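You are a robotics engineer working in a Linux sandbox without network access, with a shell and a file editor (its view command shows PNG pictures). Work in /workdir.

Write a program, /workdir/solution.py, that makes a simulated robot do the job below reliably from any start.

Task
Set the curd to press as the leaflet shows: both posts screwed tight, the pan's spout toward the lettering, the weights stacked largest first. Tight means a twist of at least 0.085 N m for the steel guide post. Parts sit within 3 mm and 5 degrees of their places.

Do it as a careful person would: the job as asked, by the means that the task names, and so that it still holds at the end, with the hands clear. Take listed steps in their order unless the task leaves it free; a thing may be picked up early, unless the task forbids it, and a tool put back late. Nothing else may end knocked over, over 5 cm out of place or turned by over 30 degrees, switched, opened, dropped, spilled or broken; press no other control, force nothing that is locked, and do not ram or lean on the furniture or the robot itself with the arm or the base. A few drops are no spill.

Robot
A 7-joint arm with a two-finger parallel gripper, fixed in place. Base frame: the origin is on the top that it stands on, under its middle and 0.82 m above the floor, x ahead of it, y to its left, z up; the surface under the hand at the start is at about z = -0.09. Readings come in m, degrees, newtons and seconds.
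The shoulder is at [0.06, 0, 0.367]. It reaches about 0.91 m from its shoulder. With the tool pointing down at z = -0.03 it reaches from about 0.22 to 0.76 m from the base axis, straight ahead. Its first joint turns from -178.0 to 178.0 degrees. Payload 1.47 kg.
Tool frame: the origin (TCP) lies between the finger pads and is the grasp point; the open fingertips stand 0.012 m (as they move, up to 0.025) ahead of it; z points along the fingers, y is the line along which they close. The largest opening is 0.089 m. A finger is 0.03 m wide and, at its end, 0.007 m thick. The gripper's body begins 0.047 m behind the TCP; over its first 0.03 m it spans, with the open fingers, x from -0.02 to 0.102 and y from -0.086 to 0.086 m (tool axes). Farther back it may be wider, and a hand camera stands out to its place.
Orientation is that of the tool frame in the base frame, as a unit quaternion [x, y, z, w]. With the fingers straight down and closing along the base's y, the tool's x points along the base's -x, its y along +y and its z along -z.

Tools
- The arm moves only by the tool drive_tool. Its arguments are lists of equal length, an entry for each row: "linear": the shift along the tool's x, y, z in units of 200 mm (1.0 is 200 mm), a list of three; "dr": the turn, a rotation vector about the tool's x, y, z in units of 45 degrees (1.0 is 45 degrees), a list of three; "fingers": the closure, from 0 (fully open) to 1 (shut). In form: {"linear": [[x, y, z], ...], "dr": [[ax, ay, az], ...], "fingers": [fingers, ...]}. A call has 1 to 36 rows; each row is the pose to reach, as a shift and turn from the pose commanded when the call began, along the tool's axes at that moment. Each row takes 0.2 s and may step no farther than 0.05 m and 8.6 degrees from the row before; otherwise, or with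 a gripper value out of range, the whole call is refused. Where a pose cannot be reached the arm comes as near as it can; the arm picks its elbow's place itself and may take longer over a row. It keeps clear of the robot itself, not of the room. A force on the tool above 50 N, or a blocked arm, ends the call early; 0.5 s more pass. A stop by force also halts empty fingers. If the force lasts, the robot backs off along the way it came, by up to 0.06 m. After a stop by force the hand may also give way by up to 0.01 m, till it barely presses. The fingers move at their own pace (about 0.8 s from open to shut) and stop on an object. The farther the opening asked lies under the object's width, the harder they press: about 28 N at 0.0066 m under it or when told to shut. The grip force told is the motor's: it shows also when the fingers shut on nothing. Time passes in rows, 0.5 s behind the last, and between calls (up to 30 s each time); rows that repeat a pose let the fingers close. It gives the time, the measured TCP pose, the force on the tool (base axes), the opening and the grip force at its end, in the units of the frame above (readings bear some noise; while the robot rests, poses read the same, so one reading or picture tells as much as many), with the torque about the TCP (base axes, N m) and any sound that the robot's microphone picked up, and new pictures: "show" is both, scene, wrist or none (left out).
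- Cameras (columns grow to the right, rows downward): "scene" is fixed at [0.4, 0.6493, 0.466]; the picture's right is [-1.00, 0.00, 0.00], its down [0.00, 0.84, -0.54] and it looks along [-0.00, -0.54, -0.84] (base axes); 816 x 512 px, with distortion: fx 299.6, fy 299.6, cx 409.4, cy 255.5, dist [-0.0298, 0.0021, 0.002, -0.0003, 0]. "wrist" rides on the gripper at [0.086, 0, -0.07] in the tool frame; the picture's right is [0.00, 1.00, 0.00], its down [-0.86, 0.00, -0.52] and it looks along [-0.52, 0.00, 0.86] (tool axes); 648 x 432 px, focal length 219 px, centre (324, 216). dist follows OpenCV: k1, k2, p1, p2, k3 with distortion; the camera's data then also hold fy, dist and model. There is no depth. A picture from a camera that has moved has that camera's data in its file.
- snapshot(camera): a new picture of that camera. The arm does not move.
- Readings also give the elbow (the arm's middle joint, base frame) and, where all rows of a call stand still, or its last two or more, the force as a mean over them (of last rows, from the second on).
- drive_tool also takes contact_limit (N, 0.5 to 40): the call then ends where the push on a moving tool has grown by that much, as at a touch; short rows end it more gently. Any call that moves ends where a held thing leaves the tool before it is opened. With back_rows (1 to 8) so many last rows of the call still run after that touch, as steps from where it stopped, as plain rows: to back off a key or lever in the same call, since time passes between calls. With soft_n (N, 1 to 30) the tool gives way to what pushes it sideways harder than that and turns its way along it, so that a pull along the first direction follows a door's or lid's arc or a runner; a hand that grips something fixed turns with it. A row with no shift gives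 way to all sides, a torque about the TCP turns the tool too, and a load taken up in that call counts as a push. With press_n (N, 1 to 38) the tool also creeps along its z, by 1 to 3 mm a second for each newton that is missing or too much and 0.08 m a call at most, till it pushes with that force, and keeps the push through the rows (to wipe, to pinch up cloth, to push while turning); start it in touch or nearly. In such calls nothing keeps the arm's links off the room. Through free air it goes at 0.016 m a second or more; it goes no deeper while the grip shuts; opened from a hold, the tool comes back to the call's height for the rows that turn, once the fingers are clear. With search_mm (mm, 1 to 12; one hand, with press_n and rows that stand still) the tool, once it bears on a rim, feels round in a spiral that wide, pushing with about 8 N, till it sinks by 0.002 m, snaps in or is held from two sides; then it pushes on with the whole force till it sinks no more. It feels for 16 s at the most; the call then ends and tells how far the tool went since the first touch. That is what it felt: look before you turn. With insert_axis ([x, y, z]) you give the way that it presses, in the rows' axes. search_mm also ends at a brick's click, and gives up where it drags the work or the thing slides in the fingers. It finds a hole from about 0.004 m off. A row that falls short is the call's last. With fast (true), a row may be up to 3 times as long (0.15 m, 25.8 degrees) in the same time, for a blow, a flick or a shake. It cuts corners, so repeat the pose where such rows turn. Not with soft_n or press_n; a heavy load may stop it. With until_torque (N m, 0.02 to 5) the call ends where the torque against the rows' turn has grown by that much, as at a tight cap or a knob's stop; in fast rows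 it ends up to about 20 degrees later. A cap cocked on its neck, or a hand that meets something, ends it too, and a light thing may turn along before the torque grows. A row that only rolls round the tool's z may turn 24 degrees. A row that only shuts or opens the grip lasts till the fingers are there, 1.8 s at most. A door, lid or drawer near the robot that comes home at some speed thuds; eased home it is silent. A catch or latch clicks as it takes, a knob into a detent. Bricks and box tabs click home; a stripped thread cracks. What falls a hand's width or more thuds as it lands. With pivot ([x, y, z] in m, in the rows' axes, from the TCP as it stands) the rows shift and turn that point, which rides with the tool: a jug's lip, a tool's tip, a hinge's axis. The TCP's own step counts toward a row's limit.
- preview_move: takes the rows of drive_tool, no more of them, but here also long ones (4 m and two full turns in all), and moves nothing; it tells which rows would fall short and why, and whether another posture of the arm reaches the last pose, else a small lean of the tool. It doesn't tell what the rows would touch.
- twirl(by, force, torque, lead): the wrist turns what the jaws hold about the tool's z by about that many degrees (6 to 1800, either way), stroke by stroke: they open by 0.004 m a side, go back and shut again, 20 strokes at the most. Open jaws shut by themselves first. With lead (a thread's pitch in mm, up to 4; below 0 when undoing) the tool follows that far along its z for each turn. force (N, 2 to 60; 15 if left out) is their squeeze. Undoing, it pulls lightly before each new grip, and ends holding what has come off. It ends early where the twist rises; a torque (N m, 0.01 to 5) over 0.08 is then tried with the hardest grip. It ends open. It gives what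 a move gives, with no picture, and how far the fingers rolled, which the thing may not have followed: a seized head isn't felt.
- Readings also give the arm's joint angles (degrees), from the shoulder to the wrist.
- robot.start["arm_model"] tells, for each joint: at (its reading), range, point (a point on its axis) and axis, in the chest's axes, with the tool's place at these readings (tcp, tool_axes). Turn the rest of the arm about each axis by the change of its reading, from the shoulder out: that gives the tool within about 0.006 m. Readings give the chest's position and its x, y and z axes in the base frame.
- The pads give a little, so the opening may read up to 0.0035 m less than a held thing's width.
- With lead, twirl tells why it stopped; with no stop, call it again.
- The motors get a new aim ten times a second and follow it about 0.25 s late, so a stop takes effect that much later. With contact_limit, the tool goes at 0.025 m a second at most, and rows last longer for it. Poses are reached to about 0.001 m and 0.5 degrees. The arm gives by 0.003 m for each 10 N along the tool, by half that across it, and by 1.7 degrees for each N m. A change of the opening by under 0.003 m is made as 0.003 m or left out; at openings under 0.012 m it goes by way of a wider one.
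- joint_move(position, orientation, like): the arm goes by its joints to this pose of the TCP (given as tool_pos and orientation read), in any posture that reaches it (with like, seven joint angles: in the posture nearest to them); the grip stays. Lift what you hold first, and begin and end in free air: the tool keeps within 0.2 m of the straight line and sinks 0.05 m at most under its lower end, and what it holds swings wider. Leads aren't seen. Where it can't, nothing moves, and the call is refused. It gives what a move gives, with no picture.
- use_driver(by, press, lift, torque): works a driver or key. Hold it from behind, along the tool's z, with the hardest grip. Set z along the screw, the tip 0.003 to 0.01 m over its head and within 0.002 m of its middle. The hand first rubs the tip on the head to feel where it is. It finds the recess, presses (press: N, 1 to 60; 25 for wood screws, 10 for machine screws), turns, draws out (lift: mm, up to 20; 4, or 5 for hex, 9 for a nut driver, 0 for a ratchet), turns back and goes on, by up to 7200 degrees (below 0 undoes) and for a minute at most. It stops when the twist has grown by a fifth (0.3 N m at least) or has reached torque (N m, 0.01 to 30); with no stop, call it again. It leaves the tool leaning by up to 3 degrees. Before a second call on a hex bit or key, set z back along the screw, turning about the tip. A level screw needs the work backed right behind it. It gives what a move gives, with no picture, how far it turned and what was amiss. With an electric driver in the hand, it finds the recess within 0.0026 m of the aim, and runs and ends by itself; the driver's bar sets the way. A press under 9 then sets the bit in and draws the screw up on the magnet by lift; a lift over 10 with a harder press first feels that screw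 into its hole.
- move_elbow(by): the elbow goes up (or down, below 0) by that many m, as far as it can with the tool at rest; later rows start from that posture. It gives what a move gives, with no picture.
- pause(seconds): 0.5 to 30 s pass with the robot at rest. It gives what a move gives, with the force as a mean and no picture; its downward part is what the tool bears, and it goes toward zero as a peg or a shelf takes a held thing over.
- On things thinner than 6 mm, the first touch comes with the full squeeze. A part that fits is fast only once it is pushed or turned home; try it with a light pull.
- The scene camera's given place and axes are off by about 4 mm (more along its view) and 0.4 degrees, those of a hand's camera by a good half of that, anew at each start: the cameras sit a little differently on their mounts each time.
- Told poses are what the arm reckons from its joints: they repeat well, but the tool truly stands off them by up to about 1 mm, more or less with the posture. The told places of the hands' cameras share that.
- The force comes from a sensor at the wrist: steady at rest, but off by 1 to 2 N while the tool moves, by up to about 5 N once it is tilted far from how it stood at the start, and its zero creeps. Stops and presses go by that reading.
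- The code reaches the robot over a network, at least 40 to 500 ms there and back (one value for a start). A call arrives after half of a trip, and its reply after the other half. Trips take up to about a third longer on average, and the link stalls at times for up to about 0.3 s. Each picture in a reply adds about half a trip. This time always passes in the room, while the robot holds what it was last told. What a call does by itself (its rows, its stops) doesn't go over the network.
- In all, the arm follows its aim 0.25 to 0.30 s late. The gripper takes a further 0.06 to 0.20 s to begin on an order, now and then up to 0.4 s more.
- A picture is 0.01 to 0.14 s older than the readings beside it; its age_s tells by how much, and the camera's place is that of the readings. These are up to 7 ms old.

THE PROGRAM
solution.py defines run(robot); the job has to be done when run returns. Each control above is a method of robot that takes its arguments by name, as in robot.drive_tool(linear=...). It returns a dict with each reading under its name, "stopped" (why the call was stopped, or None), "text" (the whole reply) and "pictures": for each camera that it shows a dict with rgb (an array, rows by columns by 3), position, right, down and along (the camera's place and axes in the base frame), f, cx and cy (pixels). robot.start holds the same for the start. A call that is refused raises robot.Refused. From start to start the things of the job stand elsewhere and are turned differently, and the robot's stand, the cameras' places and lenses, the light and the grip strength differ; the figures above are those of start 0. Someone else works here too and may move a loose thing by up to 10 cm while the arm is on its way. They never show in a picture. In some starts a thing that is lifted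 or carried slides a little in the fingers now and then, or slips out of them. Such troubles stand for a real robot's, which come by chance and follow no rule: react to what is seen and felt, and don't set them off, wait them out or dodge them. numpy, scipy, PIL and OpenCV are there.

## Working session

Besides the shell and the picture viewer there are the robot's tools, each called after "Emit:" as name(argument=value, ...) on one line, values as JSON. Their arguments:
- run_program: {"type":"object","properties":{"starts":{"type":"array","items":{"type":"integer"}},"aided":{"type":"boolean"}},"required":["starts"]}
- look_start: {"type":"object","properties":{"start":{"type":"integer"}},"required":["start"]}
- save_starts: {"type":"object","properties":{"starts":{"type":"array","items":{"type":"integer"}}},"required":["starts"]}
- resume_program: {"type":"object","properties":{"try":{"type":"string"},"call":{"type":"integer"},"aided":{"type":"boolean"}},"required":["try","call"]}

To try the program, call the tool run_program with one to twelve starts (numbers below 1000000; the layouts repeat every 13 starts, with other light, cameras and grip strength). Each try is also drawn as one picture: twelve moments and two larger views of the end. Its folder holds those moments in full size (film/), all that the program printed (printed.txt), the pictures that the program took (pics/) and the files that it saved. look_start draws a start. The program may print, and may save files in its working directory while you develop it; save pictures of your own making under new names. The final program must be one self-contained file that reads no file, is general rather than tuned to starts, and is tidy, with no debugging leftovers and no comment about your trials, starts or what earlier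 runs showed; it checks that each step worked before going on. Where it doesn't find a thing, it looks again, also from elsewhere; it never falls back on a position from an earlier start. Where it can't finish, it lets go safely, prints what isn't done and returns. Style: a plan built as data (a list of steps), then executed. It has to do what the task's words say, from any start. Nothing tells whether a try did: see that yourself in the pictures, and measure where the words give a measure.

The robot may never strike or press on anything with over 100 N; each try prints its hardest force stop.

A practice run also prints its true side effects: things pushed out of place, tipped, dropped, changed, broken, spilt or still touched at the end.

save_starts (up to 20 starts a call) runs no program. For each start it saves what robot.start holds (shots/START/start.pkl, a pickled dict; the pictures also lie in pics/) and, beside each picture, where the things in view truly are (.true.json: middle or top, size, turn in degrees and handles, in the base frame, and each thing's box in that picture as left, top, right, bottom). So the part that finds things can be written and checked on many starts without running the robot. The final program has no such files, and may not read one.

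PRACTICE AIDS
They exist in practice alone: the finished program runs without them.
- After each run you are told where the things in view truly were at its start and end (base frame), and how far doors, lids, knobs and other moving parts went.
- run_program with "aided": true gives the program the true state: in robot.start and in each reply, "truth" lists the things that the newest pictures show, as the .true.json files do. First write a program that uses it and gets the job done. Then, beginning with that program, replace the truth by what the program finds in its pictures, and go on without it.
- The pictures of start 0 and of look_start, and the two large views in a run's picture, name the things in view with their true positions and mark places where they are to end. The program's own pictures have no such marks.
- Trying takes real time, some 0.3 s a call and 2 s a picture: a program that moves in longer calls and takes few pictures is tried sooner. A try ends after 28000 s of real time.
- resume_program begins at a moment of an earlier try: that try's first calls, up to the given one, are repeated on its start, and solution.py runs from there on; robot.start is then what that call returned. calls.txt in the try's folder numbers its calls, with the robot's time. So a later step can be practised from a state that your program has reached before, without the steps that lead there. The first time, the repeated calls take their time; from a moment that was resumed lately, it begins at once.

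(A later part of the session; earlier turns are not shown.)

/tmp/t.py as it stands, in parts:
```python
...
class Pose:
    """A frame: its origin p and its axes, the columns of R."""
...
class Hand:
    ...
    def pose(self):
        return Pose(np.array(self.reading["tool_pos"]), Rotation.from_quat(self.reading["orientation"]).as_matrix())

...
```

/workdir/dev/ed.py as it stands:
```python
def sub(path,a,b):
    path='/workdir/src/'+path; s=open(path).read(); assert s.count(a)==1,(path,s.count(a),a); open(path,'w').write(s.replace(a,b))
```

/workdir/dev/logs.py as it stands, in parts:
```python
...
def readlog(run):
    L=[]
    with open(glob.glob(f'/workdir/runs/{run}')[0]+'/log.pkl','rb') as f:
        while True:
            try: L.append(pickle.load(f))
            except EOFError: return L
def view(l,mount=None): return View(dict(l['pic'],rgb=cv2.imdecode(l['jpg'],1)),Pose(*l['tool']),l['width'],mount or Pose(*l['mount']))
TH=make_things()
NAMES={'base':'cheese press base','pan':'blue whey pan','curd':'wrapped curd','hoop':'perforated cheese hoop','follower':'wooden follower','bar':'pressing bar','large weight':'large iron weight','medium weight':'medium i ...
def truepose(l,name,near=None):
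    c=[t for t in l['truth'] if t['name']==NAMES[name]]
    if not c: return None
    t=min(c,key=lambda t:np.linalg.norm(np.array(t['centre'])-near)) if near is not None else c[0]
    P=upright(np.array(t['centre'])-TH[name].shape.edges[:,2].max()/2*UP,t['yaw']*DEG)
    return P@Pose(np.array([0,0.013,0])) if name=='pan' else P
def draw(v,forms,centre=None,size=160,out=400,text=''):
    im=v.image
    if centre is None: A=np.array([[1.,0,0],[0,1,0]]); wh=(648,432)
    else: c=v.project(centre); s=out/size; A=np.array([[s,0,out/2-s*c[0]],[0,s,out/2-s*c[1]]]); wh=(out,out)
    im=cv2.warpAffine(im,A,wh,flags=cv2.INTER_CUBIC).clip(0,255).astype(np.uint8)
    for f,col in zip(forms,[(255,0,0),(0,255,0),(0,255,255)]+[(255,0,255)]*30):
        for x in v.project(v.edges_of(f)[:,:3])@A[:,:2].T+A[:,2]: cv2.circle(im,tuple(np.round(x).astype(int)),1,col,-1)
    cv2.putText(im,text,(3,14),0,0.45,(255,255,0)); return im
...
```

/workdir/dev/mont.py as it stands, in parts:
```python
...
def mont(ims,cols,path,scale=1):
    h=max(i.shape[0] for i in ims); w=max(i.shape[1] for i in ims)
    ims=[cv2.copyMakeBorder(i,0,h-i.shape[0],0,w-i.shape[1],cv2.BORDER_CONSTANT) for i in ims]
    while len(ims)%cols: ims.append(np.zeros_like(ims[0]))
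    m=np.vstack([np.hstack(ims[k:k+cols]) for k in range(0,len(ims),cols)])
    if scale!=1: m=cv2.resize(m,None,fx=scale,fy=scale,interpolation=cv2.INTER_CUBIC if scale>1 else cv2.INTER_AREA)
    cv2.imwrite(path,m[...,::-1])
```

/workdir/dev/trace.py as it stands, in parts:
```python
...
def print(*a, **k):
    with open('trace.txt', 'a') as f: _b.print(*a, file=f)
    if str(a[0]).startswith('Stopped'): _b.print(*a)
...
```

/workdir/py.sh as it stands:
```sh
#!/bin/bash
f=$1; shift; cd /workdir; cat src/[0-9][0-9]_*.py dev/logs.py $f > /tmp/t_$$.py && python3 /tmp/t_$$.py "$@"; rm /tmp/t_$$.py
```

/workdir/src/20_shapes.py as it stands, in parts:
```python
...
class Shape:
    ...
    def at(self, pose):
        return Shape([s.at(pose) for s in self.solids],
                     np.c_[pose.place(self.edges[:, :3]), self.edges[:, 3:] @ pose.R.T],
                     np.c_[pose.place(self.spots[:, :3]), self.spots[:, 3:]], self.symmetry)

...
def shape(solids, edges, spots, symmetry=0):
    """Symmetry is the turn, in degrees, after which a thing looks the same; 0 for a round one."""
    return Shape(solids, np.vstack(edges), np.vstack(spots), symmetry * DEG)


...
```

Emit:
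run_program(starts=[14,15,16,17,18,19,20,21,22,23,24,25], aided=true)

```text
start 14: the program ran to its end; ended at 727 s after 268 calls; force stops 0; side effects: none; picture: runs/012_start14/film.png
truly, at the start (base frame, m): cheese press base middle [0.524, 0.174, -0.07], turned 136.0 degrees; blue whey pan middle [0.771, 0.25, -0.079], turned 148.0 degrees; wrapped curd middle [0.48, 0.483, -0.07], turned -45.0 degrees; perforated cheese hoop middle [0.701, 0.374, -0.055], turned 77.0 degrees; wooden follower middle [0.708, 0.098, -0.062], turned 8.0 degrees; pressing bar middle [0.721, -0.059, -0.04], turned 128.0 degrees; large iron weight middle [0.208, 0.256, -0.076], turned 16.0 degrees; medium iron weight middle [0.426, 0.567, -0.079], turned -163.0 degrees; small iron weight middle [0.631, 0.27, -0.079], turned -115.0 degrees; steel guide post middle [0.341, 0.375, -0.002], turned 125.0 degrees; steel guide post middle [0.306, 0.424, -0.002], turned 125.0 degrees; leaflet middle [0.371, 0.031, 0.043], turned 137.0 degrees; drilled post rest middle [0.324, 0.399, -0.072], turned 125.0 degrees; curd stand middle [0.486, 0.395, -0.087], turned 135.0 degrees
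truly, at the end (base frame, m): cheese press base middle [0.524, 0.174, -0.07], turned 136.0 degrees; blue whey pan middle [0.534, 0.183, -0.058], turned 136.0 degrees; perforated cheese hoop middle [0.525, 0.174, -0.03], turned 33.0 degrees; wooden follower middle [0.525, 0.174, 0.008], turned -6.0 degrees; pressing bar middle [0.524, 0.173, 0.086], turned 136.0 degrees; large iron weight middle [0.524, 0.173, 0.066], turned -58.0 degrees; medium iron weight middle [0.525, 0.174, 0.091], turned -132.0 degrees; small iron weight middle [0.525, 0.174, 0.114], turned -113.0 degrees; steel guide post middle [0.586, 0.115, 0.017], turned 54.0 degrees; steel guide post middle [0.463, 0.233, 0.017], turned 100.0 degrees; leaflet middle [0.371, 0.031, 0.043], turned 137.0 degrees; curd stand middle [0.486, 0.395, -0.087], turned 135.0 degrees; drilled post rest middle [0.324, 0.399, -0.072], turned 125.0 degrees

start 15: the program ran to its end; ended at 549 s after 223 calls; force stops 0; side effects: cp bar is still touched; picture: runs/012_start15/film.png
truly, at the start (base frame, m): cheese press base middle [0.524, 0.24, -0.07], turned 142.0 degrees; blue whey pan middle [0.753, 0.35, -0.079], turned -136.0 degrees; wrapped curd middle [0.487, 0.45, -0.066], turned 50.0 degrees; perforated cheese hoop middle [0.585, 0.383, -0.055], turned 129.0 degrees; wooden follower middle [0.681, 0.139, -0.062], turned 17.0 degrees; pressing bar middle [0.601, -0.052, -0.04], turned 46.0 degrees; large iron weight middle [0.36, 0.338, -0.076], turned -69.0 degrees; medium iron weight middle [0.298, 0.476, -0.079], turned 7.0 degrees; small iron weight middle [0.743, 0.025, -0.079], turned -3.0 degrees; steel guide post middle [0.23, 0.313, -0.002], turned 147.0 degrees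; steel guide post middle [0.179, 0.346, -0.002], turned 147.0 degrees; drilled post rest middle [0.204, 0.329, -0.072], turned 147.0 degrees; curd stand middle [0.431, 0.448, -0.087], turned 103.0 degrees; leaflet middle [0.342, 0.06, 0.043], turned 135.0 degrees
truly, at the end (base frame, m): cheese press base middle [0.524, 0.24, -0.07], turned 142.0 degrees; blue whey pan middle [0.533, 0.25, -0.058], turned 142.0 degrees; perforated cheese hoop middle [0.525, 0.24, -0.03], turned 93.0 degrees; wooden follower middle [0.526, 0.241, 0.009], turned 9.0 degrees; pressing bar middle [0.525, 0.239, 0.23], turned 138.0 degrees; large iron weight middle [0.36, 0.338, -0.076], turned -69.0 degrees; medium iron weight middle [0.298, 0.476, -0.079], turned 7.0 degrees; small iron weight middle [0.743, 0.025, -0.079], turned -3.0 degrees; steel guide post middle [0.591, 0.187, 0.017], turned 49.0 degrees; steel guide post middle [0.457, 0.292, 0.017], turned 109.0 degrees; leaflet middle [0.342, 0.06, 0.043], turned 135.0 degrees; curd stand middle [0.431, 0.448, -0.087], turned 103.0 degrees
Stopped: the bar could not be set. Not done: bar, large weight, medium weight, small weight

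start 16: the program ran to its end; ended at 676 s after 274 calls; force stops 0; side effects: none; picture: runs/012_start16/film.png
truly, at the start (base frame, m): cheese press base middle [0.553, -0.208, -0.07], turned 97.0 degrees; blue whey pan middle [0.701, -0.472, -0.079], turned 51.0 degrees; wrapped curd middle [0.465, 0.08, -0.07], turned 89.0 degrees; perforated cheese hoop middle [0.709, -0.267, -0.055], turned -22.0 degrees; wooden follower middle [0.741, -0.144, -0.062], turned 88.0 degrees; pressing bar middle [0.474, -0.474, -0.04], turned -98.0 degrees; large iron weight middle [0.545, -0.007, -0.076], turned -65.0 degrees; medium iron weight middle [0.816, 0.004, -0.079], turned 38.0 degrees; small iron weight middle [0.575, -0.474, -0.079], turned -106.0 degrees; steel guide post middle [0.546, 0.09, -0.002], turned 62.0 degrees; steel guide post middle [0.574, 0.143, -0.002], turned 62.0 degrees; leaflet middle [0.318, -0.197, 0.043], turned 92.0 degrees; sock middle [0.019, -0.377, 0.005], its own corners (two of the hem, then the upper outer ends) [[0.173, -0.494, 0.007], [0.079, -0.309, 0.002], [-0.168, -0.308, 0.003], [-0.161, -0.388, 0.003]], the middle of its top edge [0.069, -0.393, 0.002], 100% lying open
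truly, at the end (base frame, m): cheese press base middle [0.552, -0.208, -0.07], turned 97.0 degrees; blue whey pan middle [0.565, -0.206, -0.058], turned 97.0 degrees; perforated cheese hoop middle [0.553, -0.208, -0.03], turned -60.0 degrees; wooden follower middle [0.553, -0.208, 0.008], turned 66.0 degrees; pressing bar middle [0.552, -0.207, 0.086], turned -83.0 degrees; large iron weight middle [0.552, -0.207, 0.066], turned -133.0 degrees; medium iron weight middle [0.552, -0.207, 0.091], turned 16.0 degrees; small iron weight middle [0.552, -0.208, 0.114], turned -84.0 degrees; steel guide post middle [0.563, -0.292, 0.017], turned 15.0 degrees; steel guide post middle [0.541, -0.123, 0.017], turned 45.0 degrees; leaflet middle [0.318, -0.197, 0.043], turned 92.0 degrees; curd stand middle [0.673, -0.015, -0.087], turned 90.0 degrees; drilled post rest middle [0.56, 0.116, -0.072], turned 62.0 degrees

start 17: the program ran to its end; ended at 678 s after 269 calls; force stops 0; side effects: none; picture: runs/012_start17/film.png
truly, at the start (base frame, m): cheese press base middle [0.479, 0.267, -0.07], turned 135.0 degrees; blue whey pan middle [0.664, 0.193, -0.079], turned 131.0 degrees; wrapped curd middle [0.541, 0.44, -0.07], turned 23.0 degrees; perforated cheese hoop middle [0.646, 0.38, -0.055], turned 118.0 degrees; wooden follower middle [0.733, 0.323, -0.062], turned -80.0 degrees; pressing bar middle [0.638, 0.052, -0.04], turned -47.0 degrees; large iron weight middle [0.493, 0.566, -0.076], turned 18.0 degrees; medium iron weight middle [0.322, 0.375, -0.079], turned -53.0 degrees; small iron weight middle [0.76, 0.092, -0.079], turned 39.0 degrees; steel guide post middle [0.255, 0.426, -0.002], turned 158.0 degrees; steel guide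 post middle [0.2, 0.449, -0.002], turned 158.0 degrees; drilled post rest middle [0.227, 0.438, -0.072], turned 158.0 degrees; leaflet middle [0.398, 0.051, 0.043], turned 127.0 degrees; curd stand middle [0.416, 0.465, -0.087], turned 135.0 degrees
truly, at the end (base frame, m): cheese press base middle [0.479, 0.267, -0.07], turned 135.0 degrees; blue whey pan middle [0.489, 0.276, -0.058], turned 135.0 degrees; perforated cheese hoop middle [0.479, 0.267, -0.03], turned 73.0 degrees; wooden follower middle [0.479, 0.268, 0.008], turned -119.0 degrees; pressing bar middle [0.479, 0.267, 0.086], turned -45.0 degrees; large iron weight middle [0.48, 0.267, 0.066], turned -27.0 degrees; medium iron weight middle [0.479, 0.267, 0.091], turned -158.0 degrees; small iron weight middle [0.479, 0.267, 0.114], turned 54.0 degrees; steel guide post middle [0.539, 0.207, 0.017], turned 175.0 degrees; steel guide post middle [0.419, 0.327, 0.017], turned 132.0 degrees; leaflet middle [0.398, 0.051, 0.043], turned 127.0 degrees; curd stand middle [0.416, 0.465, -0.087], turned 135.0 degrees; drilled post rest middle [0.227, 0.438, -0.072], turned 157.0 degrees

start 18: the program ran to its end; ended at 686 s after 267 calls; force stops 0; side effects: none; picture: runs/012_start18/film.png
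truly, at the start (base frame, m): cheese press base middle [0.465, 0.242, -0.07], turned 131.0 degrees; blue whey pan middle [0.789, 0.222, -0.079], turned 36.0 degrees; wrapped curd middle [0.413, 0.597, -0.07], turned -99.0 degrees; perforated cheese hoop middle [0.603, 0.385, -0.055], turned 122.0 degrees; wooden follower middle [0.533, 0.443, -0.062], turned -153.0 degrees; pressing bar middle [0.623, 0.063, -0.04], turned 133.0 degrees; large iron weight middle [0.329, 0.411, -0.076], turned 21.0 degrees; medium iron weight middle [0.234, 0.467, -0.079], turned 119.0 degrees; small iron weight middle [0.624, 0.164, -0.079], turned 131.0 degrees; steel guide post middle [0.161, 0.357, -0.002], turned 107.0 degrees; steel guide post middle [0.144, 0.414, -0.002], turned 107.0 degrees; curd stand middle [0.416, 0.465, -0.087], turned 135.0 degrees; leaflet middle [0.351, 0.09, 0.043], turned 135.0 degrees
truly, at the end (base frame, m): cheese press base middle [0.465, 0.242, -0.07], turned 131.0 degrees; blue whey pan middle [0.474, 0.25, -0.058], turned 131.0 degrees; perforated cheese hoop middle [0.465, 0.243, -0.03], turned 73.0 degrees; wooden follower middle [0.465, 0.243, 0.008], turned 158.0 degrees; pressing bar middle [0.465, 0.242, 0.086], turned 131.0 degrees; large iron weight middle [0.465, 0.242, 0.066], turned -29.0 degrees; medium iron weight middle [0.465, 0.243, 0.091], turned 85.0 degrees; small iron weight middle [0.465, 0.243, 0.114], turned -158.0 degrees; steel guide post middle [0.52, 0.177, 0.017], turned 62.0 degrees; steel guide post middle [0.409, 0.306, 0.017], turned 76.0 degrees; leaflet middle [0.351, 0.09, 0.043], turned 135.0 degrees; curd stand middle [0.416, 0.465, -0.087], turned 135.0 degrees

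start 19: the program ran to its end; ended at 820 s after 299 calls; force stops 0; side effects: none; picture: runs/012_start19/film.png
truly, at the start (base frame, m): cheese press base middle [0.499, -0.022, 0.02], turned 136.0 degrees; blue whey pan middle [0.337, -0.196, 0.011], turned 55.0 degrees; wrapped curd middle [0.599, -0.375, 0.02], turned 96.0 degrees; perforated cheese hoop middle [0.225, -0.024, 0.035], turned 145.0 degrees; wooden follower middle [0.435, -0.35, 0.028], turned -77.0 degrees; pressing bar middle [0.301, 0.173, 0.05], turned -50.0 degrees; large iron weight middle [0.64, -0.13, 0.014], turned -54.0 degrees; medium iron weight middle [0.379, -0.072, 0.011], turned 34.0 degrees; small iron weight middle [0.242, 0.1, 0.011], turned -91.0 degrees; steel guide post middle [0.754, -0.149, 0.088], turned -77.0 degrees; steel guide post middle [0.768, -0.208, 0.088], turned -77.0 degrees; curd stand middle [0.504, -0.253, 0.003], turned -45.0 degrees
truly, at the end (base frame, m): cheese press base middle [0.498, -0.022, 0.02], turned 136.0 degrees; blue whey pan middle [0.507, -0.012, 0.032], turned 136.0 degrees; perforated cheese hoop middle [0.498, -0.022, 0.06], turned 146.0 degrees; wooden follower middle [0.498, -0.022, 0.098], turned -31.0 degrees; pressing bar middle [0.498, -0.021, 0.176], turned -44.0 degrees; large iron weight middle [0.498, -0.021, 0.156], turned -8.0 degrees; medium iron weight middle [0.499, -0.021, 0.181], turned 159.0 degrees; small iron weight middle [0.499, -0.021, 0.204], turned -104.0 degrees; steel guide post middle [0.437, 0.037, 0.107], turned -57.0 degrees; steel guide post middle [0.559, -0.081, 0.107], turned -68.0 degrees; leaflet middle [0.621, 0.128, 0.133], turned -45.0 degrees; curd stand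 middle [0.504, -0.253, 0.003], turned -45.0 degrees; drilled post rest middle [0.761, -0.179, 0.018], turned -77.0 degrees

start 20: the program ran to its end; ended at 735 s after 283 calls; force stops 0; side effects: none; picture: runs/012_start20/film.png
truly, at the start (base frame, m): cheese press base middle [0.468, 0.303, -0.07], turned 134.0 degrees; blue whey pan middle [0.674, 0.199, -0.079], turned -51.0 degrees; wrapped curd middle [0.412, 0.574, -0.064], turned 163.0 degrees; perforated cheese hoop middle [0.725, 0.366, -0.055], turned -155.0 degrees; wooden follower middle [0.555, 0.543, -0.062], turned -122.0 degrees; pressing bar middle [0.763, 0.132, -0.04], turned -125.0 degrees; large iron weight middle [0.152, 0.461, -0.076], turned -1.0 degrees; medium iron weight middle [0.226, 0.603, -0.079], turned -50.0 degrees; small iron weight middle [0.632, 0.315, -0.079], turned -7.0 degrees; steel guide post middle [0.295, 0.46, -0.002], turned 137.0 degrees; steel guide post middle [0.251, 0.501, -0.002], turned 137.0 degrees; drilled post rest middle [0.273, 0.481, -0.072], turned 137.0 degrees; leaflet middle [0.326, 0.182, 0.043], turned 134.0 degrees
truly, at the end (base frame, m): cheese press base middle [0.468, 0.303, -0.07], turned 133.0 degrees; blue whey pan middle [0.478, 0.312, -0.058], turned 133.0 degrees; perforated cheese hoop middle [0.469, 0.302, -0.03], turned -100.0 degrees; wooden follower middle [0.469, 0.302, 0.008], turned 176.0 degrees; pressing bar middle [0.469, 0.303, 0.086], turned -47.0 degrees; large iron weight middle [0.469, 0.303, 0.066], turned -32.0 degrees; medium iron weight middle [0.468, 0.302, 0.091], turned -159.0 degrees; small iron weight middle [0.469, 0.303, 0.114], turned 6.0 degrees; steel guide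 post middle [0.526, 0.241, 0.017], turned 62.0 degrees; steel guide post middle [0.409, 0.364, 0.017], turned 109.0 degrees; leaflet middle [0.326, 0.182, 0.043], turned 134.0 degrees; drilled post rest middle [0.273, 0.481, -0.072], turned 137.0 degrees; curd stand middle [0.452, 0.587, -0.087], turned 129.0 degrees

start 21: the program ran to its end; ended at 774 s after 313 calls; force stops 0; side effects: none; picture: runs/012_start21/film.png
truly, at the start (base frame, m): cheese press base middle [0.564, -0.07, -0.07], turned 85.0 degrees; blue whey pan middle [0.576, -0.351, -0.079], turned -14.0 degrees; wrapped curd middle [0.628, 0.254, -0.07], turned -125.0 degrees; perforated cheese hoop middle [0.803, -0.09, -0.055], turned 113.0 degrees; wooden follower middle [0.751, 0.003, -0.062], turned -134.0 degrees; pressing bar middle [0.444, -0.315, -0.04], turned -75.0 degrees; large iron weight middle [0.313, 0.256, -0.076], turned 79.0 degrees; medium iron weight middle [0.457, 0.116, -0.079], turned 111.0 degrees; small iron weight middle [0.755, -0.369, -0.079], turned -57.0 degrees; steel guide post middle [0.497, 0.201, -0.002], turned 93.0 degrees; steel guide post middle [0.493, 0.261, -0.002], turned 93.0 degrees; leaflet middle [0.279, -0.016, 0.043], turned 91.0 degrees; curd stand middle [0.623, 0.135, -0.087], turned 90.0 degrees
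truly, at the end (base frame, m): cheese press base middle [0.564, -0.07, -0.07], turned 84.0 degrees; blue whey pan middle [0.577, -0.072, -0.058], turned 84.0 degrees; perforated cheese hoop middle [0.564, -0.07, -0.03], turned 157.0 degrees; wooden follower middle [0.564, -0.071, 0.008], turned 176.0 degrees; pressing bar middle [0.564, -0.07, 0.086], turned -96.0 degrees; large iron weight middle [0.564, -0.07, 0.066], turned 28.0 degrees; medium iron weight middle [0.564, -0.07, 0.091], turned 61.0 degrees; small iron weight middle [0.564, -0.07, 0.114], turned -41.0 degrees; steel guide post middle [0.556, -0.155, 0.017], turned 11.0 degrees; steel guide post middle [0.572, 0.014, 0.017], turned 80.0 degrees; leaflet middle [0.279, -0.016, 0.043], turned 91.0 degrees; curd stand middle [0.623, 0.135, -0.087], turned 90.0 degrees; drilled post rest middle [0.495, 0.231, -0.072], turned 94.0 degrees

start 22: the program ran to its end; ended at 245 s after 82 calls; force stops 0; side effects: cp post1 is still touched; picture: runs/012_start22/film.png
truly, at the start (base frame, m): cheese press base middle [0.487, 0.322, -0.07], turned 148.0 degrees; blue whey pan middle [0.658, 0.208, -0.079], turned 142.0 degrees; wrapped curd middle [0.445, 0.605, -0.07], turned -7.0 degrees; perforated cheese hoop middle [0.656, 0.378, -0.055], turned 149.0 degrees; wooden follower middle [0.604, 0.459, -0.062], turned -122.0 degrees; pressing bar middle [0.631, 0.065, -0.04], turned 135.0 degrees; large iron weight middle [0.318, 0.407, -0.076], turned 128.0 degrees; medium iron weight middle [0.129, 0.419, -0.079], turned 125.0 degrees; small iron weight middle [0.72, 0.129, -0.079], turned 140.0 degrees; steel guide post middle [0.281, 0.542, -0.002], turned 136.0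 degrees; steel guide post middle [0.238, 0.584, -0.002], turned 136.0 degrees; drilled post rest middle [0.26, 0.563, -0.072], turned 136.0 degrees; curd stand middle [0.38, 0.501, -0.087], turned 135.0 degrees; leaflet middle [0.299, 0.21, 0.043], turned 135.0 degrees
truly, at the end (base frame, m): cheese press base middle [0.479, 0.326, -0.07], turned 148.0 degrees; blue whey pan middle [0.658, 0.208, -0.079], turned 142.0 degrees; wrapped curd middle [0.445, 0.605, -0.07], turned -7.0 degrees; perforated cheese hoop middle [0.656, 0.378, -0.055], turned 149.0 degrees; wooden follower middle [0.604, 0.459, -0.062], turned -122.0 degrees; pressing bar middle [0.631, 0.065, -0.04], turned 135.0 degrees; large iron weight middle [0.318, 0.407, -0.076], turned 128.0 degrees; medium iron weight middle [0.129, 0.419, -0.079], turned 125.0 degrees; small iron weight middle [0.72, 0.129, -0.079], turned 140.0 degrees; steel guide post middle [0.551, 0.282, 0.017], turned 63.0 degrees; steel guide post middle [0.411, 0.364, 0.1], turned 106.0 degrees; leaflet middle [0.299, 0.21, 0.043], turned 135.0 degrees; curd stand middle [0.38, 0.501, -0.087], turned 135.0 degrees; drilled post rest middle [0.26, 0.563, -0.072], turned 136.0 degrees
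Stopped: the second post could not be set. Not done: second post, pan, curd, hoop, follower, bar, large weight, medium weight, small weight

start 23: the program ran to its end; ended at 417 s after 133 calls; force stops 0; side effects: cp curd is still touched; picture: runs/012_start23/film.png
truly, at the start (base frame, m): cheese press base middle [0.516, 0.288, -0.07], turned 134.0 degrees; blue whey pan middle [0.713, 0.185, -0.079], turned 106.0 degrees; wrapped curd middle [0.267, 0.562, -0.07], turned 39.0 degrees; perforated cheese hoop middle [0.671, 0.447, -0.055], turned -159.0 degrees; wooden follower middle [0.351, 0.373, -0.062], turned -118.0 degrees; pressing bar middle [0.643, 0.034, -0.04], turned 141.0 degrees; large iron weight middle [0.565, 0.494, -0.076], turned 46.0 degrees; medium iron weight middle [0.462, 0.605, -0.079], turned 117.0 degrees; small iron weight middle [0.746, 0.031, -0.079], turned -43.0 degrees; steel guide post middle [0.205, 0.4, -0.002], turned 166.0 degrees; steel guide post middle [0.147, 0.414, -0.002], turned 166.0 degrees; drilled post rest middle [0.176, 0.407, -0.072], turned 166.0 degrees; curd stand middle [0.416, 0.465, -0.087], turned 135.0 degrees
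truly, at the end (base frame, m): cheese press base middle [0.516, 0.288, -0.07], turned 134.0 degrees; blue whey pan middle [0.526, 0.297, -0.058], turned 134.0 degrees; wrapped curd middle [0.516, 0.287, 0.042], turned 23.0 degrees; perforated cheese hoop middle [0.671, 0.447, -0.055], turned -159.0 degrees; wooden follower middle [0.351, 0.373, -0.062], turned -118.0 degrees; pressing bar middle [0.643, 0.034, -0.04], turned 141.0 degrees; large iron weight middle [0.565, 0.494, -0.076], turned 46.0 degrees; medium iron weight middle [0.462, 0.605, -0.079], turned 117.0 degrees; steel guide post middle [0.575, 0.227, 0.017], turned -174.0 degrees; steel guide post middle [0.457, 0.349, 0.017], turned 142.0 degrees; curd stand middle [0.416, 0.465, -0.087], turned 135.0 degrees; leaflet middle [0.298, 0.112, 0.043], turned 134.0 degrees; drilled post rest middle [0.176, 0.407, -0.072], turned 166.0 degrees
Stopped: the curd could not be set. Not done: curd, hoop, follower, bar, large weight, medium weight, small weight

start 24: the program ran to its end; ended at 721 s after 288 calls; force stops 0; side effects: none; picture: runs/012_start24/film.png
truly, at the start (base frame, m): cheese press base middle [0.459, 0.246, -0.07], turned 157.0 degrees; blue whey pan middle [0.764, 0.33, -0.079], turned -141.0 degrees; wrapped curd middle [0.202, 0.476, -0.07], turned -136.0 degrees; perforated cheese hoop middle [0.61, 0.509, -0.055], turned -85.0 degrees; wooden follower middle [0.554, 0.431, -0.062], turned 64.0 degrees; pressing bar middle [0.641, 0.02, -0.04], turned 141.0 degrees; large iron weight middle [0.281, 0.33, -0.076], turned -130.0 degrees; medium iron weight middle [0.462, 0.581, -0.079], turned -37.0 degrees; small iron weight middle [0.768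, 0.06, -0.079], turned -37.0 degrees; steel guide post middle [0.327, 0.523, -0.002], turned 165.0 degrees; steel guide post middle [0.269, 0.539, -0.002], turned 165.0 degrees; leaflet middle [0.295, 0.097, 0.043], turned 137.0 degrees; curd stand middle [0.416, 0.465, -0.087], turned 135.0 degrees; drilled post rest middle [0.298, 0.531, -0.072], turned 165.0 degrees
truly, at the end (base frame, m): cheese press base middle [0.459, 0.246, -0.07], turned 157.0 degrees; blue whey pan middle [0.465, 0.259, -0.058], turned 157.0 degrees; perforated cheese hoop middle [0.459, 0.247, -0.03], turned -109.0 degrees; wooden follower middle [0.459, 0.247, 0.008], turned 41.0 degrees; pressing bar middle [0.459, 0.247, 0.086], turned 157.0 degrees; large iron weight middle [0.46, 0.247, 0.066], turned -108.0 degrees; medium iron weight middle [0.46, 0.247, 0.091], turned -61.0 degrees; small iron weight middle [0.46, 0.247, 0.114], turned -1.0 degrees; steel guide post middle [0.537, 0.213, 0.017], turned 172.0 degrees; steel guide post middle [0.381, 0.28, 0.017], turned 129.0 degrees; leaflet middle [0.295, 0.097, 0.043], turned 137.0 degrees; curd stand middle [0.416, 0.465, -0.087], turned 135.0 degrees; drilled post rest middle [0.298, 0.53, -0.072], turned 165.0 degrees

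start 25: the program ran to its end; ended at 803 s after 306 calls; force stops 0; side effects: none; picture: runs/012_start25/film.png
truly, at the start (base frame, m): cheese press base middle [0.476, -0.026, 0.02], turned 145.0 degrees; blue whey pan middle [0.211, 0.028, 0.011], turned 144.0 degrees; wrapped curd middle [0.389, -0.343, 0.026], turned -173.0 degrees; perforated cheese hoop middle [0.238, -0.208, 0.035], turned -169.0 degrees; wooden follower middle [0.43, -0.17, 0.028], turned -71.0 degrees; pressing bar middle [0.345, 0.207, 0.05], turned -121.0 degrees; large iron weight middle [0.506, -0.402, 0.014], turned 36.0 degrees; medium iron weight middle [0.575, -0.166, 0.011], turned -118.0 degrees; small iron weight middle [0.262, 0.285, 0.011], turned 8.0 degrees; steel guide post middle [0.677, -0.205, 0.088], turned -27.0 degrees; steel guide post middle [0.731, -0.233, 0.088], turned -27.0 degrees; curd stand middle [0.413, -0.309, 0.003], turned -56.0 degrees; leaflet middle [0.641, 0.102, 0.133], turned -45.0 degrees; drilled post rest middle [0.704, -0.219, 0.018], turned -27.0 degrees
truly, at the end (base frame, m): cheese press base middle [0.476, -0.026, 0.02], turned 145.0 degrees; blue whey pan middle [0.484, -0.016, 0.032], turned 145.0 degrees; perforated cheese hoop middle [0.477, -0.026, 0.06], turned 171.0 degrees; wooden follower middle [0.478, -0.025, 0.098], turned -32.0 degrees; pressing bar middle [0.477, -0.026, 0.176], turned -36.0 degrees; large iron weight middle [0.477, -0.026, 0.156], turned 31.0 degrees; medium iron weight middle [0.477, -0.026, 0.181], turned -93.0 degrees; small iron weight middle [0.477, -0.026, 0.204], turned 3.0 degrees; steel guide post middle [0.407, 0.024, 0.107], turned 1.0 degrees; steel guide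 post middle [0.546, -0.075, 0.107], turned -12.0 degrees; leaflet middle [0.641, 0.102, 0.133], turned -45.0 degrees; drilled post rest middle [0.704, -0.219, 0.018], turned -27.0 degrees; curd stand middle [0.413, -0.309, 0.003], turned -56.0 degrees
```

```bash
cd /workdir
for k in 14 15 16 17 18 19 20 21 22 23 24 25; do echo "== $k"; grep -E '^[a-z ]+: |CRASH|Trace|MISSING|NOT SEEN' runs/012_start$k/trace.txt | grep -v '^  [a-z_]*: [^M]*$' | grep -v 'search: leaflet' | cut -c1-150 | uniq -c; done; grep -h 'NOT OK' runs/012_*/trace.txt | sed 's/.*NOT OK//; s/row [0-9]*//; s/rolled.*//' | cut -c1-100 | sort | uniq -c
```

```text
== 14
== 15
      5 bar: it is not seen in the fingers
== 16
== 17
== 18
== 19
      1 curd: the move ended early: stopped in row 7: the held thing left the tool; the commanded pose is now the measured one
      1 curd: it is not in the fingers
      1   search: curd MISSING [0.1s]
      1   search: curd MISSING [0.3s]
== 20
      1 medium weight: it is not in the fingers
== 21
      1 bar: it is not in the fingers
      1 small weight: the move ended early: the held thing left the tool; the commanded pose is now the measured one
      1 small weight: it is not in the fingers
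      2   search: small weight MISSING [0.1s]
== 22
      2 second post: the move ended early: stopped in row 2: the force on the tool changed by as much as was asked; the commanded pose now lies on the row's l
      1 second post: the move ended early: None
      1 second post: the move ended early: stopped in row 2: the force on the tool changed by as much as was asked; the commanded pose now lies on the row's l
      1 second post: the move ended early: stopped in row 3: the force on the tool changed by as much as was asked; the commanded pose now lies on the row's l
== 23
      5 curd: it is not seen in the fingers
== 24
== 25
      1 pan: it does not sit right
      1   4.1]|elbow: [0.1861, 0.1301, 0.6029]|chest position: [-0.0001, 0.0001, 0.3671]|chest axes: [[1.0, 
      1  e tool's z of: [210.0, -220.0]|chest position: [-0.0001, 0.0001, 0.3671]|chest axes: [[1.0, 0.0, -0
     52  stopped in : the force on the tool changed by as much as was asked; the commanded po  
     54  stopped in : the force on the tool changed by as much as was asked; the commanded pos  
      3  stopped in : the held thing left the tool; the commanded pose is now the measured one  
      1  t the tool's z of: [210.0, -220.0]|chest position: [0.0, 0.0002, 0.3671]|chest axes: [[1.0, 0.0, -0
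      1  the held thing left the tool; the commanded pose is now the measured one  
     23  the twist at the wrist rose to the torque asked for 
      1  w a turn about the tool's z of: [230.0, -220.0]|chest position: [-0.0, 0.0001, 0.3672]|chest axes: 
```

```bash
cd /workdir && cat > dev/ctx.sh <<'EOF'
#!/bin/bash
# ctx.sh run pattern before after
grep -v '^      keys' /workdir/runs/$1/trace.txt | grep -m1 -B$3 -A$4 -E "$2" | sed 's/the force on the tool changed.*/FORCE/; s/the commanded pose.*//; s/perform\///; s/ \[[0-9.]*s\]$//; s/  */ /g' | cut -c1-170
EOF
chmod +x dev/ctx.sh; dev/ctx.sh 012_start19 '^curd: ' 7 22; echo; dev/ctx.sh 012_start20 '^medium weight: ' 10 8; echo; dev/ctx.sh 012_start21 '^bar: ' 6 8; echo;  dev/ctx.sh 012_start21 '^small weight: ' 5 18
```

```text
 search: curd 0.51 err [ 0.1 0.1 -1.2] lean 0.6/0
 419.1 drive take p [ 599.5 -374.1 33.5] miss [0.3 0.9 0.3] F [0.2, -0.1, -0.1] w 72.4 g 0.0 
 421.7 drive take/grip p [ 599.2 -374.5 34. ] miss [0. 0.5 0.8] F [0.5, 0.7, 2.6] w 46.4 g 2.0 
 424.1 drive take/grip p [ 598.9 -374.5 78. ] miss [-0.3 0.5 -0.2] F [0.3, -0.4, -0.8] w 45.9 g 2.3 
 view 35
 regard: curd 0.38 hold [-0.1 -0.2 35.3] [-0.1 0.1] err [-0.3 0.7 -0.3] lean 0.6/0
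 427.7 drive insert p [ 598.6 -374.5 164.1] miss [ -0.3 -0. -88.9] F [0.3, 0.0, 0.4] w 44.8 g 0.0 NOT OK stopped in row 7: the held thing left the tool; 
curd: the move ended early: stopped in row 7: the held thing left the tool; 
 428.9 drive perform p [ 599. -374.2 183.7] miss [ 0.4 0.3 -0.4] F [0.1, -0.1, 0.0] w 44.8 g 0.1 
 431.4 drive insert p [ 598.7 -374.4 238.5] miss [-0.3 -0.2 -0.3] F [0.2, 0.0, 0.0] w 44.8 g 0.1 
 433.7 joint insert p [497.4 -21.2 238.2] miss [-0.5 0.4 -0.6] F [0.2, -0.7, 0.0] w 44.8 g 0.0 
 440.6 drive insert p [497.8 -21.4 88.4] miss [-0.1 0.2 -0.4] F [0.0, -0.1, 0.2] w 44.8 g 0.1 
curd: it is not in the fingers
 441.8 drive perform p [497.8 -21.6 108.8] miss [-0.1 0. -0. ] F [0.2, -0.4, -0.2] w 44.8 g 0.1 
 best_grasp: curd r 0.438 tilt 0 at [ 0. 0. 34.5] yaw -11
 447.3 drive take p [497.8 -21.6 108.5] miss [-0.1 0. -0.3] F [0.5, -0.4, -0.2] w 72.1 g 0.0 
 448.9 joint take p [497.2 -21.1 177.2] miss [-0.4 0.2 -0.4] F [0.0, 0.0, -0.3] w 72.1 g 0.1 
 view 36
 search: curd MISSING
 450.7 drive overview/views_from p [497.4 -21.5 201.6] miss [ 0.2 -0.4 -0.6] F [0.3, -0.4, 0.3] w 72.1 g 0.2 
 452.2 joint overview/views_from p [639.5 -28.2 329.6] miss [ 0.3 0. -0.1] F [0.1, -0.4, 0.0] w 72.1 g 0.1 
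 view 37
 454.3 joint overview/views_from p [439.2 -18.6 329.9] miss [-0.2 -0.1 0.2] F [0.3, -0.4, 0.4] w 72.1 g 0.1 
 view 38
 search: curd MISSING
 456.8 joint overview/views_from p [ 546.7 -314.7 328.3] miss [-0.7 -0.6 -1.4] F [-0.8, -0.3, 0.2] w 72.1 g 0.0 
 view 39
 459.0 joint overview/views_from p [ 378.7 -205.8 328.9] miss [-0.6 -0.1 -0.8] F [0.1, -0.3, -0.2] w 72.1 g 0.0 
 view 40
 462.4 joint overview/views_from p [398.4 173.3 329.3] miss [ 0.5 -0.5 -0.4] F [-0.1, -0.2, 0.1] w 72.1 g 0.0 

 616.3 joint take p [226.8 601.4 180.9] miss [ 0.6 -0.8 1. ] F [0.1, 0.3, 0.0] w 70.0 g 0.1 
 623.9 drive take p [226.6 602.1 30.1] miss [ 0.4 -0.1 0.2] F [-0.1, -0.1, -0.2] w 70.0 g 0.0 
 view 62
 search: medium weight 0.81 err [ 0.1 -0.2 0.7] lean 0.0/0
 627.7 drive take p [226.3 602.8 -19.8] miss [0.2 0. 0.4] F [-0.1, 0.1, -0.1] w 70.0 g 0.0 
 view 63
 search: medium weight 0.75 err [ 0.4 -0.5 0.6] lean 0.0/0
 631.1 drive take p [226.1 602.8 -60.2] miss [-0.3 0.3 0.1] F [0.2, 0.2, -0.4] w 70.0 g 0.1 
 632.9 drive take/grip p [226. 602.5 -60.5] miss [-0.4 0. -0.2] F [0.2, 0.0, 0.6] w 49.6 g 28.0 
 635.4 drive take/grip p [225.9 602.4 -14.7] miss [-0.5 -0.1 0.6] F [-0.2, 0.3, -0.1] w 27.2 g 2.1 NOT OK stopped in row 8: the held thing left the tool; 
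medium weight: it is not in the fingers
 636.6 drive perform p [225.7 602.6 5.9] miss [-0.2 0.2 0.6] F [0.7, 0.1, -0.2] w 0.0 g 20.4 
 best_grasp: medium weight r 0.625 tilt 0 at [ 0. 0. 29.6] yaw -30
 639.7 drive take p [225.8 602.6 5.5] miss [-0.1 0.2 0.2] F [0.2, 0.4, -0.1] w 70.8 g 0.1 
 642.5 joint take p [226. 602.3 76.2] miss [-0.1 0.1 0.7] F [0.0, 0.0, -0.2] w 70.8 g 0.2 
 view 64
 search: medium weight 0.81 err [-0.1 -0.6 1.1] lean 0.0/0
 best_grasp: medium weight r 0.625 tilt 0 at [ 0. 0. 29.6] yaw 60
 645.3 drive take p [226. 602.3 75.9] miss [-0.1 0.1 0.4] F [0.0, 0.1, -0.1] w 70.8 g 0.1 

 527.0 drive take p [ 443.9 -315.6 40.9] miss [ 0.2 -0.3 0.1] F [0.2, 0.3, 0.5] w 32.4 g 0.0 
 view 52
 search: bar 0.71 err [-0.1 -0.5 1. ] lean 0.0/0 yaw 179.9
 530.3 drive take p [ 444.2 -315.8 0.8] miss [ 0.3 -0.3 -0.1] F [0.3, 0.4, 0.6] w 32.4 g 0.1 
 532.0 drive take/grip p [ 444.3 -315.8 1. ] miss [ 0.4 -0.3 0.1] F [0.5, 0.5, 0.6] w 11.9 g 28.5 
 534.1 drive take/grip p [ 444. -316. 46.] miss [ 0.1 -0.5 0.1] F [0.4, 0.2, 0.2] w 0.0 g 22.5 NOT OK stopped in row 8: the held thing left the tool; 
bar: it is not in the fingers
 535.2 drive perform p [ 443.9 -315.4 65.5] miss [-0.1 0.6 -0.5] F [0.3, 0.4, 0.2] w 0.0 g 22.8 
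 best_grasp: bar r 0.497 tilt 0 at [ 0. 0. 89.9] yaw 54
 537.2 drive take p [ 444.1 -315.7 65.7] miss [ 0.1 0.3 -0.3] F [0.3, 0.6, 0.1] w 32.7 g 0.1 
 539.1 drive take p [ 444. -316. 136.6] miss [0.3 0. 0.7] F [0.1, 0.4, 0.3] w 32.7 g 0.0 
 view 53
 search: bar 0.69 err [-0.9 -0.4 1.2] lean 0.0/0 yaw -180.0
 best_grasp: bar r 0.498 tilt 0 at [ 0. 0. 89.9] yaw 54
 541.1 drive take p [ 444. -316. 136.1] miss [0.3 0. 0.2] F [-0.1, 0.5, 0.1] w 32.7 g 0.1 

 699.4 drive take/grip p [ 746.4 -363.9 -13.6] miss [-0.3 0.3 -0.8] F [-0.3, 0.6, -1.9] w 42.1 g 27.9 
 view 74
 regard: small weight 0.88 hold [-6.9 0.1 31.5] [27.2 -0.1] err [ 0. -0.3 1.4] lean 0.2/0
 705.0 drive insert p [ 746.3 -364. 211.3] miss [-0.1 -0.1 -0.1] F [-0.1, 0.7, -1.8] w 42.1 g 27.3 
 707.2 joint insert p [ 609.6 -103.6 221.9] miss [ 54.9 -34.2 10.5] F [-0.2, 2.7, 0.0] w 0.8 g 2.2 NOT OK the held thing left the tool; 
small weight: the move ended early: the held thing left the tool; 
 708.3 drive perform p [ 610.1 -107.7 241.7] miss [ 0.5 -4.1 -0.2] F [-0.1, 0.5, 0.0] w 0.0 g 22.7 NOT OK w a turn about the tool's z of: [230.0, -220.0]|chest position: 
 709.7 joint insert p [554.1 -69.4 189. ] miss [-0.6 -0. -0.2] F [-0.2, 0.3, 0.2] w 0.0 g 22.7 
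small weight: it is not in the fingers
 710.9 drive perform p [554.1 -69.3 208.9] miss [-0.6 0.1 -0.3] F [-0.2, 0.7, 0.4] w 0.0 g 22.5 
 best_grasp: small weight r 0.508 tilt 0 at [ 0. 0. 29.7] yaw 2
 713.9 drive take p [554.3 -69.4 208.7] miss [-0.4 -0. -0.5] F [-0.1, 0.8, 0.4] w 62.4 g 0.1 
 715.1 drive take p [553.9 -69. 233.8] miss [-0.4 0.4 0.1] F [-0.3, 0.7, 0.6] w 62.4 g 0.1 
 717.0 joint take p [562.7 -70.4 277. ] miss [-0.3 -0.1 -0.7] F [0.2, 0.6, 0.7] w 62.4 g 0.2 
 view 75
 search: small weight MISSING
 719.2 joint overview/views_from p [634.2 -80.7 241. ] miss [-0.2 -0.4 -0.1] F [-0.4, 0.6, 0.6] w 62.4 g 0.0 
 view 76
 720.9 joint overview/views_from p [436.8 -52.3 241.3] miss [0.5 0.3 0.2] F [0.0, 0.5, 0.5] w 62.4 g 0.1 
 view 77
 search: small weight MISSING
 723.7 joint overview/views_from p [ 517.6 -355.9 241.7] miss [0.4 0.8 0.6] F [-0.2, 0.3, 0.2] w 62.4 g 0.1 
 view 78
 725.4 joint overview/views_from p [ 359.6 -231.8 241.7] miss [0. 1.9 0.6] F [-0.1, 0.6, 0.3] w 62.4 g 0.1 
```

```bash
cd /workdir && dev/ctx.sh 012_start22 '^second post: ' 26 10; echo; dev/ctx.sh 012_start23 '^curd: ' 10 0; echo; dev/ctx.sh 012_start15 '^bar: ' 12 0; echo;  dev/ctx.sh 012_start25 '^pan: ' 9 9
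cat > /tmp/a.py <<'EOF'
ims=[]
for run,name in (('012_start23','curd'),('012_start15','bar'),('012_start22','second post')):
    L=readlog(run); idx=[i for i,l in enumerate(L) if l['held']==name]
    for i in idx[:3]:
        l=L[i]; v=view(l); P=v.tool@Pose(*l['hold']); T=truepose(l,name,P.p)
        print(run,i,[ (t['centre'],t['yaw'],t['tilt']) for t in l['truth'] if t['name']==NAMES[name]])
        ims.append(draw(v,[TH[name].shape.at(P)],None,text=f'{run} {i}'))
mont(ims,3,'pics/a.png')
EOF
./py.sh /tmp/a.py
```

```text
 104.9 drive insert/lower p [560. 277.9 83.6] miss [0.5 0.1 3.2] F [1.5, -0.5, -3.2] w 16.0 g 28.0 NOT OK stopped in row 8: FORCE
 lower: True above -0.0
 106.8 drive release p [559.2 278. 84.1] miss [-0.8 0.1 0.5] F [-0.1, 0.2, -0.1] w 28.4 g 0.0 
 107.8 drive screw p [559.2 278.1 84.1] miss [-0.9 0.2 0.6] F [-0.1, -0.1, -0.2] w 28.4 g 0.0 
 169.6 twirl screw p [560.1 277.1 80.5] miss F [-0.5, 0.0, -0.2] w 25.2 g 0.2 rolled 1090.0 Tz 0.0 
 204.1 twirl screw p [559.9 277.3 79.2] miss F [-0.6, 0.1, -0.2] w 25.2 g 0.0 NOT OK the twist at the wrist rose to the torque asked for rolled 308.0 Tz 0.0 
 205.9 drive check p [559.8 277. 146.2] miss [-0.1 -0.3 -0.3] F [-0.3, 0.3, -0.3] w 25.2 g 0.1 
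 view 19
 follow_press: 0.83 err [ 0.3 0.1 -1. ] lean 0.0/0 yaw 0.3
first post off [ 0.2 -0.1 -0.4] twist 0.0 lean 0.16804343264451452 (np.float64(0.7010579477409908), np.float64(0.9129400253295898))
 best_grasp: second post r 0.610 tilt 0 at [ 0. 0. 142.] yaw 2
 208.2 drive take p [559.8 277. 146.1] miss [-0.1 -0.3 -0.4] F [-0.4, 0.1, -0.4] w 37.2 g 0.1 
 211.5 joint take p [238.8 584.3 150.3] miss [0. 0.4 0.6] F [-0.4, 0.1, -0.2] w 37.2 g 0.0 
 view 20
 sight: second post True 0.81 err [-0.1 0.6 -0.3] lean 0.1/0
 215.3 drive take p [237.4 585.4 100. ] miss [-0.5 0.7 0.3] F [-0.7, 0.4, 0.0] w 37.2 g 0.1 
 view 21
 sight: second post True 0.67 err [ 0.2 0.8 -0.3] lean 0.2/0
 218.8 drive take p [238.3 585.5 59.8] miss [0. 0.5 0.1] F [-0.7, 0.5, 0.1] w 37.2 g 0.1 
 220.6 drive take/grip p [238.3 585.5 59.9] miss [0. 0.5 0.2] F [-0.5, 0.6, 0.0] w 16.0 g 27.9 
 223.0 drive take/grip p [238.2 585.3 104.9] miss [-0.1 0.3 0.2] F [-0.2, 0.2, -2.4] w 15.6 g 27.8 
 view 22
 regard: second post 0.50 hold [ -0.2 -0.5 142.2] [-0.1 0.2] err [-0.1 0.7 29.7] lean 0.3/0
 224.9 drive insert p [238.7 585.2 129.6] miss [ 0.5 -0.1 -0.3] F [-0.4, 0.1, -2.6] w 15.6 g 28.2 
 227.2 joint insert p [414.8 367.9 129. ] miss [-0.6 0.8 -0.9] F [-0.5, 0.2, -2.6] w 15.6 g 28.0 
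 229.2 drive insert p [415.8 368.4 113.8] miss [0.4 1.3 3.1] F [-0.1, -0.1, -2.4] w 15.6 g 27.9 NOT OK stopped in row 2: FORCE
second post: the move ended early: stopped in row 2: FORCE
 231.2 drive perform p [415.8 367.2 133.9] miss [ 0. -1.2 0.1] F [-0.5, 0.1, -2.7] w 15.6 g 28.2 
 233.4 drive insert p [413.1 365.9 113.6] miss [-2.3 -1.2 2.9] F [-3.1, -0.3, -0.9] w 15.6 g 28.0 NOT OK stopped in row 2: FORCE
second post: the move ended early: stopped in row 2: FORCE
 234.6 drive perform p [414.1 361.4 124.6] miss [ 1. -4.5 -9. ] F [2.4, -1.6, -17.9] w 16.0 g 27.7 NOT OK t the tool's z of: [210.0, -220.0]|chest position: [0.0, 0.0002,
 235.8 joint insert p [408.9 373.5 114.4] miss [-6.5 6.4 3.7] F [-12.3, 2.2, 2.3] w 15.6 g 27.9 NOT OK 4.1]|elbow: [0.1861, 0.1301, 0.6029]|chest position: [-0.0001, 0.00
second post: the move ended early: None
 237.0 drive perform p [415.1 367.4 130.3] miss [ 6.2 -6.1 -4.1] F [-0.8, 0.2, -3.2] w 16.0 g 27.9 NOT OK e tool's z of: [210.0, -220.0]|chest position: [-0.0001, 0.0001,
 238.8 drive insert p [416.3 366.8 121.3] miss [ 0.9 -0.3 10.6] F [-0.5, 0.1, -1.9] w 16.0 g 27.7 NOT OK stopped in row 2: FORCE
second post: the move ended early: stopped in row 2: FORCE
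 240.1 drive perform p [415.2 367. 141.1] miss [-1.1 0.2 -0.2] F [-0.4, 0.2, -2.6] w 16.0 g 28.0 

 search: curd 0.46 err [-0.1 0.4 0.7] lean 1.3/0
 384.4 drive take p [266.6 562.2 -55.2] miss [-0.7 -0.2 -0.4] F [-0.2, 0.5, 0.2] w 72.1 g 0.0 
 386.1 drive take/grip p [267. 562.6 -54.4] miss [-0.3 0.2 0.4] F [0.4, 0.6, 1.9] w 45.8 g 3.8 
 388.3 drive take/grip p [267.4 562.1 -10.1] miss [ 0.1 -0.3 -0.3] F [0.2, 0.2, -0.6] w 45.8 g 2.9 
 view 34
 regard: curd 0.42 hold [ 0.2 -0.1 35. ] [-0.6 0. ] err [0. 0.1 0.9] lean 0.7/0
 392.1 drive insert p [267.4 561.6 165.5] miss [ 0. -0.5 0.6] F [-0.4, 0.4, -0.5] w 45.8 g 3.4 
 394.4 joint insert p [515. 289.1 164.6] miss [-0.8 1.2 -0.3] F [-0.2, 0.3, -0.5] w 45.8 g 3.0 
 402.4 drive insert p [516.2 288. -0.7] miss [ 0.4 0.1 -0.1] F [0.2, 0.5, -0.8] w 45.8 g 3.4 
 view 35
curd: it is not seen in the fingers

 521.7 drive take p [599.8 -51.7 40.4] miss [-0.2 0.1 -0. ] F [-0.2, 0.6, -0.4] w 32.4 g 0.1 
 view 55
 search: bar 0.70 err [-0.9 0.5 0.6] lean 0.0/0 yaw -0.0
 524.5 drive take p [600. -51.5 -0.1] miss [-0.1 0.1 -0.6] F [-0.4, 0.4, -0.3] w 32.4 g 0.0 
 526.1 drive take/grip p [599.9 -51.5 1. ] miss [-0.2 0.1 0.5] F [0.2, 0.5, -0.3] w 12.0 g 27.7 
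 528.3 drive take/grip p [599.9 -51.5 46. ] miss [-0.2 0.1 0.5] F [-0.2, 0.6, -2.4] w 12.0 g 27.7 
 view 56
 regard: bar 0.81 hold [ 0.4 0.3 90.4] [-0. -0.2] err [0.1 0.3 0.6] lean 0.1/0 yaw 0.0
 531.9 drive insert p [599.5 -51.2 220.8] miss [-0.4 0.3 -0.2] F [-0.4, 0.5, -1.9] w 12.0 g 28.0 
 534.1 joint insert p [524.1 239.5 221.2] miss [-0.5 0.3 0.2] F [-0.1, 0.4, -2.1] w 12.0 g 28.1 
 535.2 drive insert p [524.4 239.8 207.6] miss [-0.2 0.6 -0.2] F [-0.5, 0.6, -2.0] w 12.0 g 28.6 
 view 57
bar: it is not seen in the fingers

 407.5 drive insert p [531.9 -27.3 70.7] miss [-0.1 0.6 1.7] F [-0.8, 1.0, 4.7] w 3.2 g 24.9 
 409.3 drive insert/lower p [532.9 -26. 65.6] miss [0.9 1.9 2.2] F [0.2, 1.2, 6.0] w 3.2 g 25.4 
 412.6 drive insert/lower p [533. -24.9 59.7] miss [1. 3. 3.9] F [-0.1, -0.5, -0.6] w 2.9 g 25.7 NOT OK stopped in row 11: FORCE
 lower: True above -1.3
 414.5 drive release p [533.1 -25. 59.7] miss [ 0.1 -0.1 0. ] F [0.0, -0.8, -0.2] w 14.7 g 0.0 
 416.0 drive check p [533.2 -25.1 100.1] miss [ 0.2 -0.2 0.4] F [-0.1, -0.7, -0.5] w 14.7 g 0.1 
 view 35
 follow_press: 0.85 err [ 0.4 0.3 -0.4] lean 0.0/0 yaw -0.5
pan off [ 0.8 -2.8 -0.4] twist 0.24454715187242762 lean 0.09897431287597237 (np.float64(0.7061548552684992), np.float64(0.5339214412065653))
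pan: it does not sit right
 417.9 drive perform p [532.9 -25.2 120.4] miss [-0.1 -0.3 0.7] F [-0.1, -0.4, -0.2] w 14.7 g 0.0 
 best_grasp: pan r 0.418 tilt 0 at [ 0. 46.6 32.5] yaw -32
 422.0 drive take p [532.9 -25.2 120.2] miss [-0.1 -0.3 0.5] F [0.1, -0.4, -0.1] w 24.0 g 0.1 
 424.4 drive take p [532.8 -25.4 220.5] miss [-0.1 -0.2 0.3] F [0.0, -0.4, -0.3] w 24.0 g 0.1 
 427.7 joint take p [449.6 -60.6 219.5] miss [-1. 0.3 -0.7] F [-0.1, 0.2, 0.1] w 24.0 g 0.1 
 431.9 drive take p [450.2 -61.1 142.6] miss [-0.4 -0.2 -0.5] F [0.0, -0.3, -0.3] w 24.0 g 0.1 
 view 36
 search: pan 0.77 err [-0.5 -0.6 -0.4] lean 0.1/0 yaw -0.2
 436.1 drive take p [448.8 -62.7 92.3] miss [-0.4 0.6 -0.9] F [-0.2, -0.1, 0.1] w 24.0 g 0.1 
012_start23 34 [([0.267, 0.562, -0.026], 39.0, 0)]
012_start23 35 [([0.516, 0.288, -0.028], 23.0, 1)]
012_start23 36 [([0.516, 0.288, -0.027], 23.0, 1)]
012_start15 56 [([0.6, -0.052, 0.005], 46.0, 0)]
012_start15 57 [([0.525, 0.24, 0.16], 138.0, 0)]
012_start15 58 [([0.525, 0.24, 0.16], 138.0, 0)]
012_start22 22 [([0.559, 0.277, 0.017], 63.0, 0), ([0.238, 0.584, 0.013], 138.0, 0)]
```

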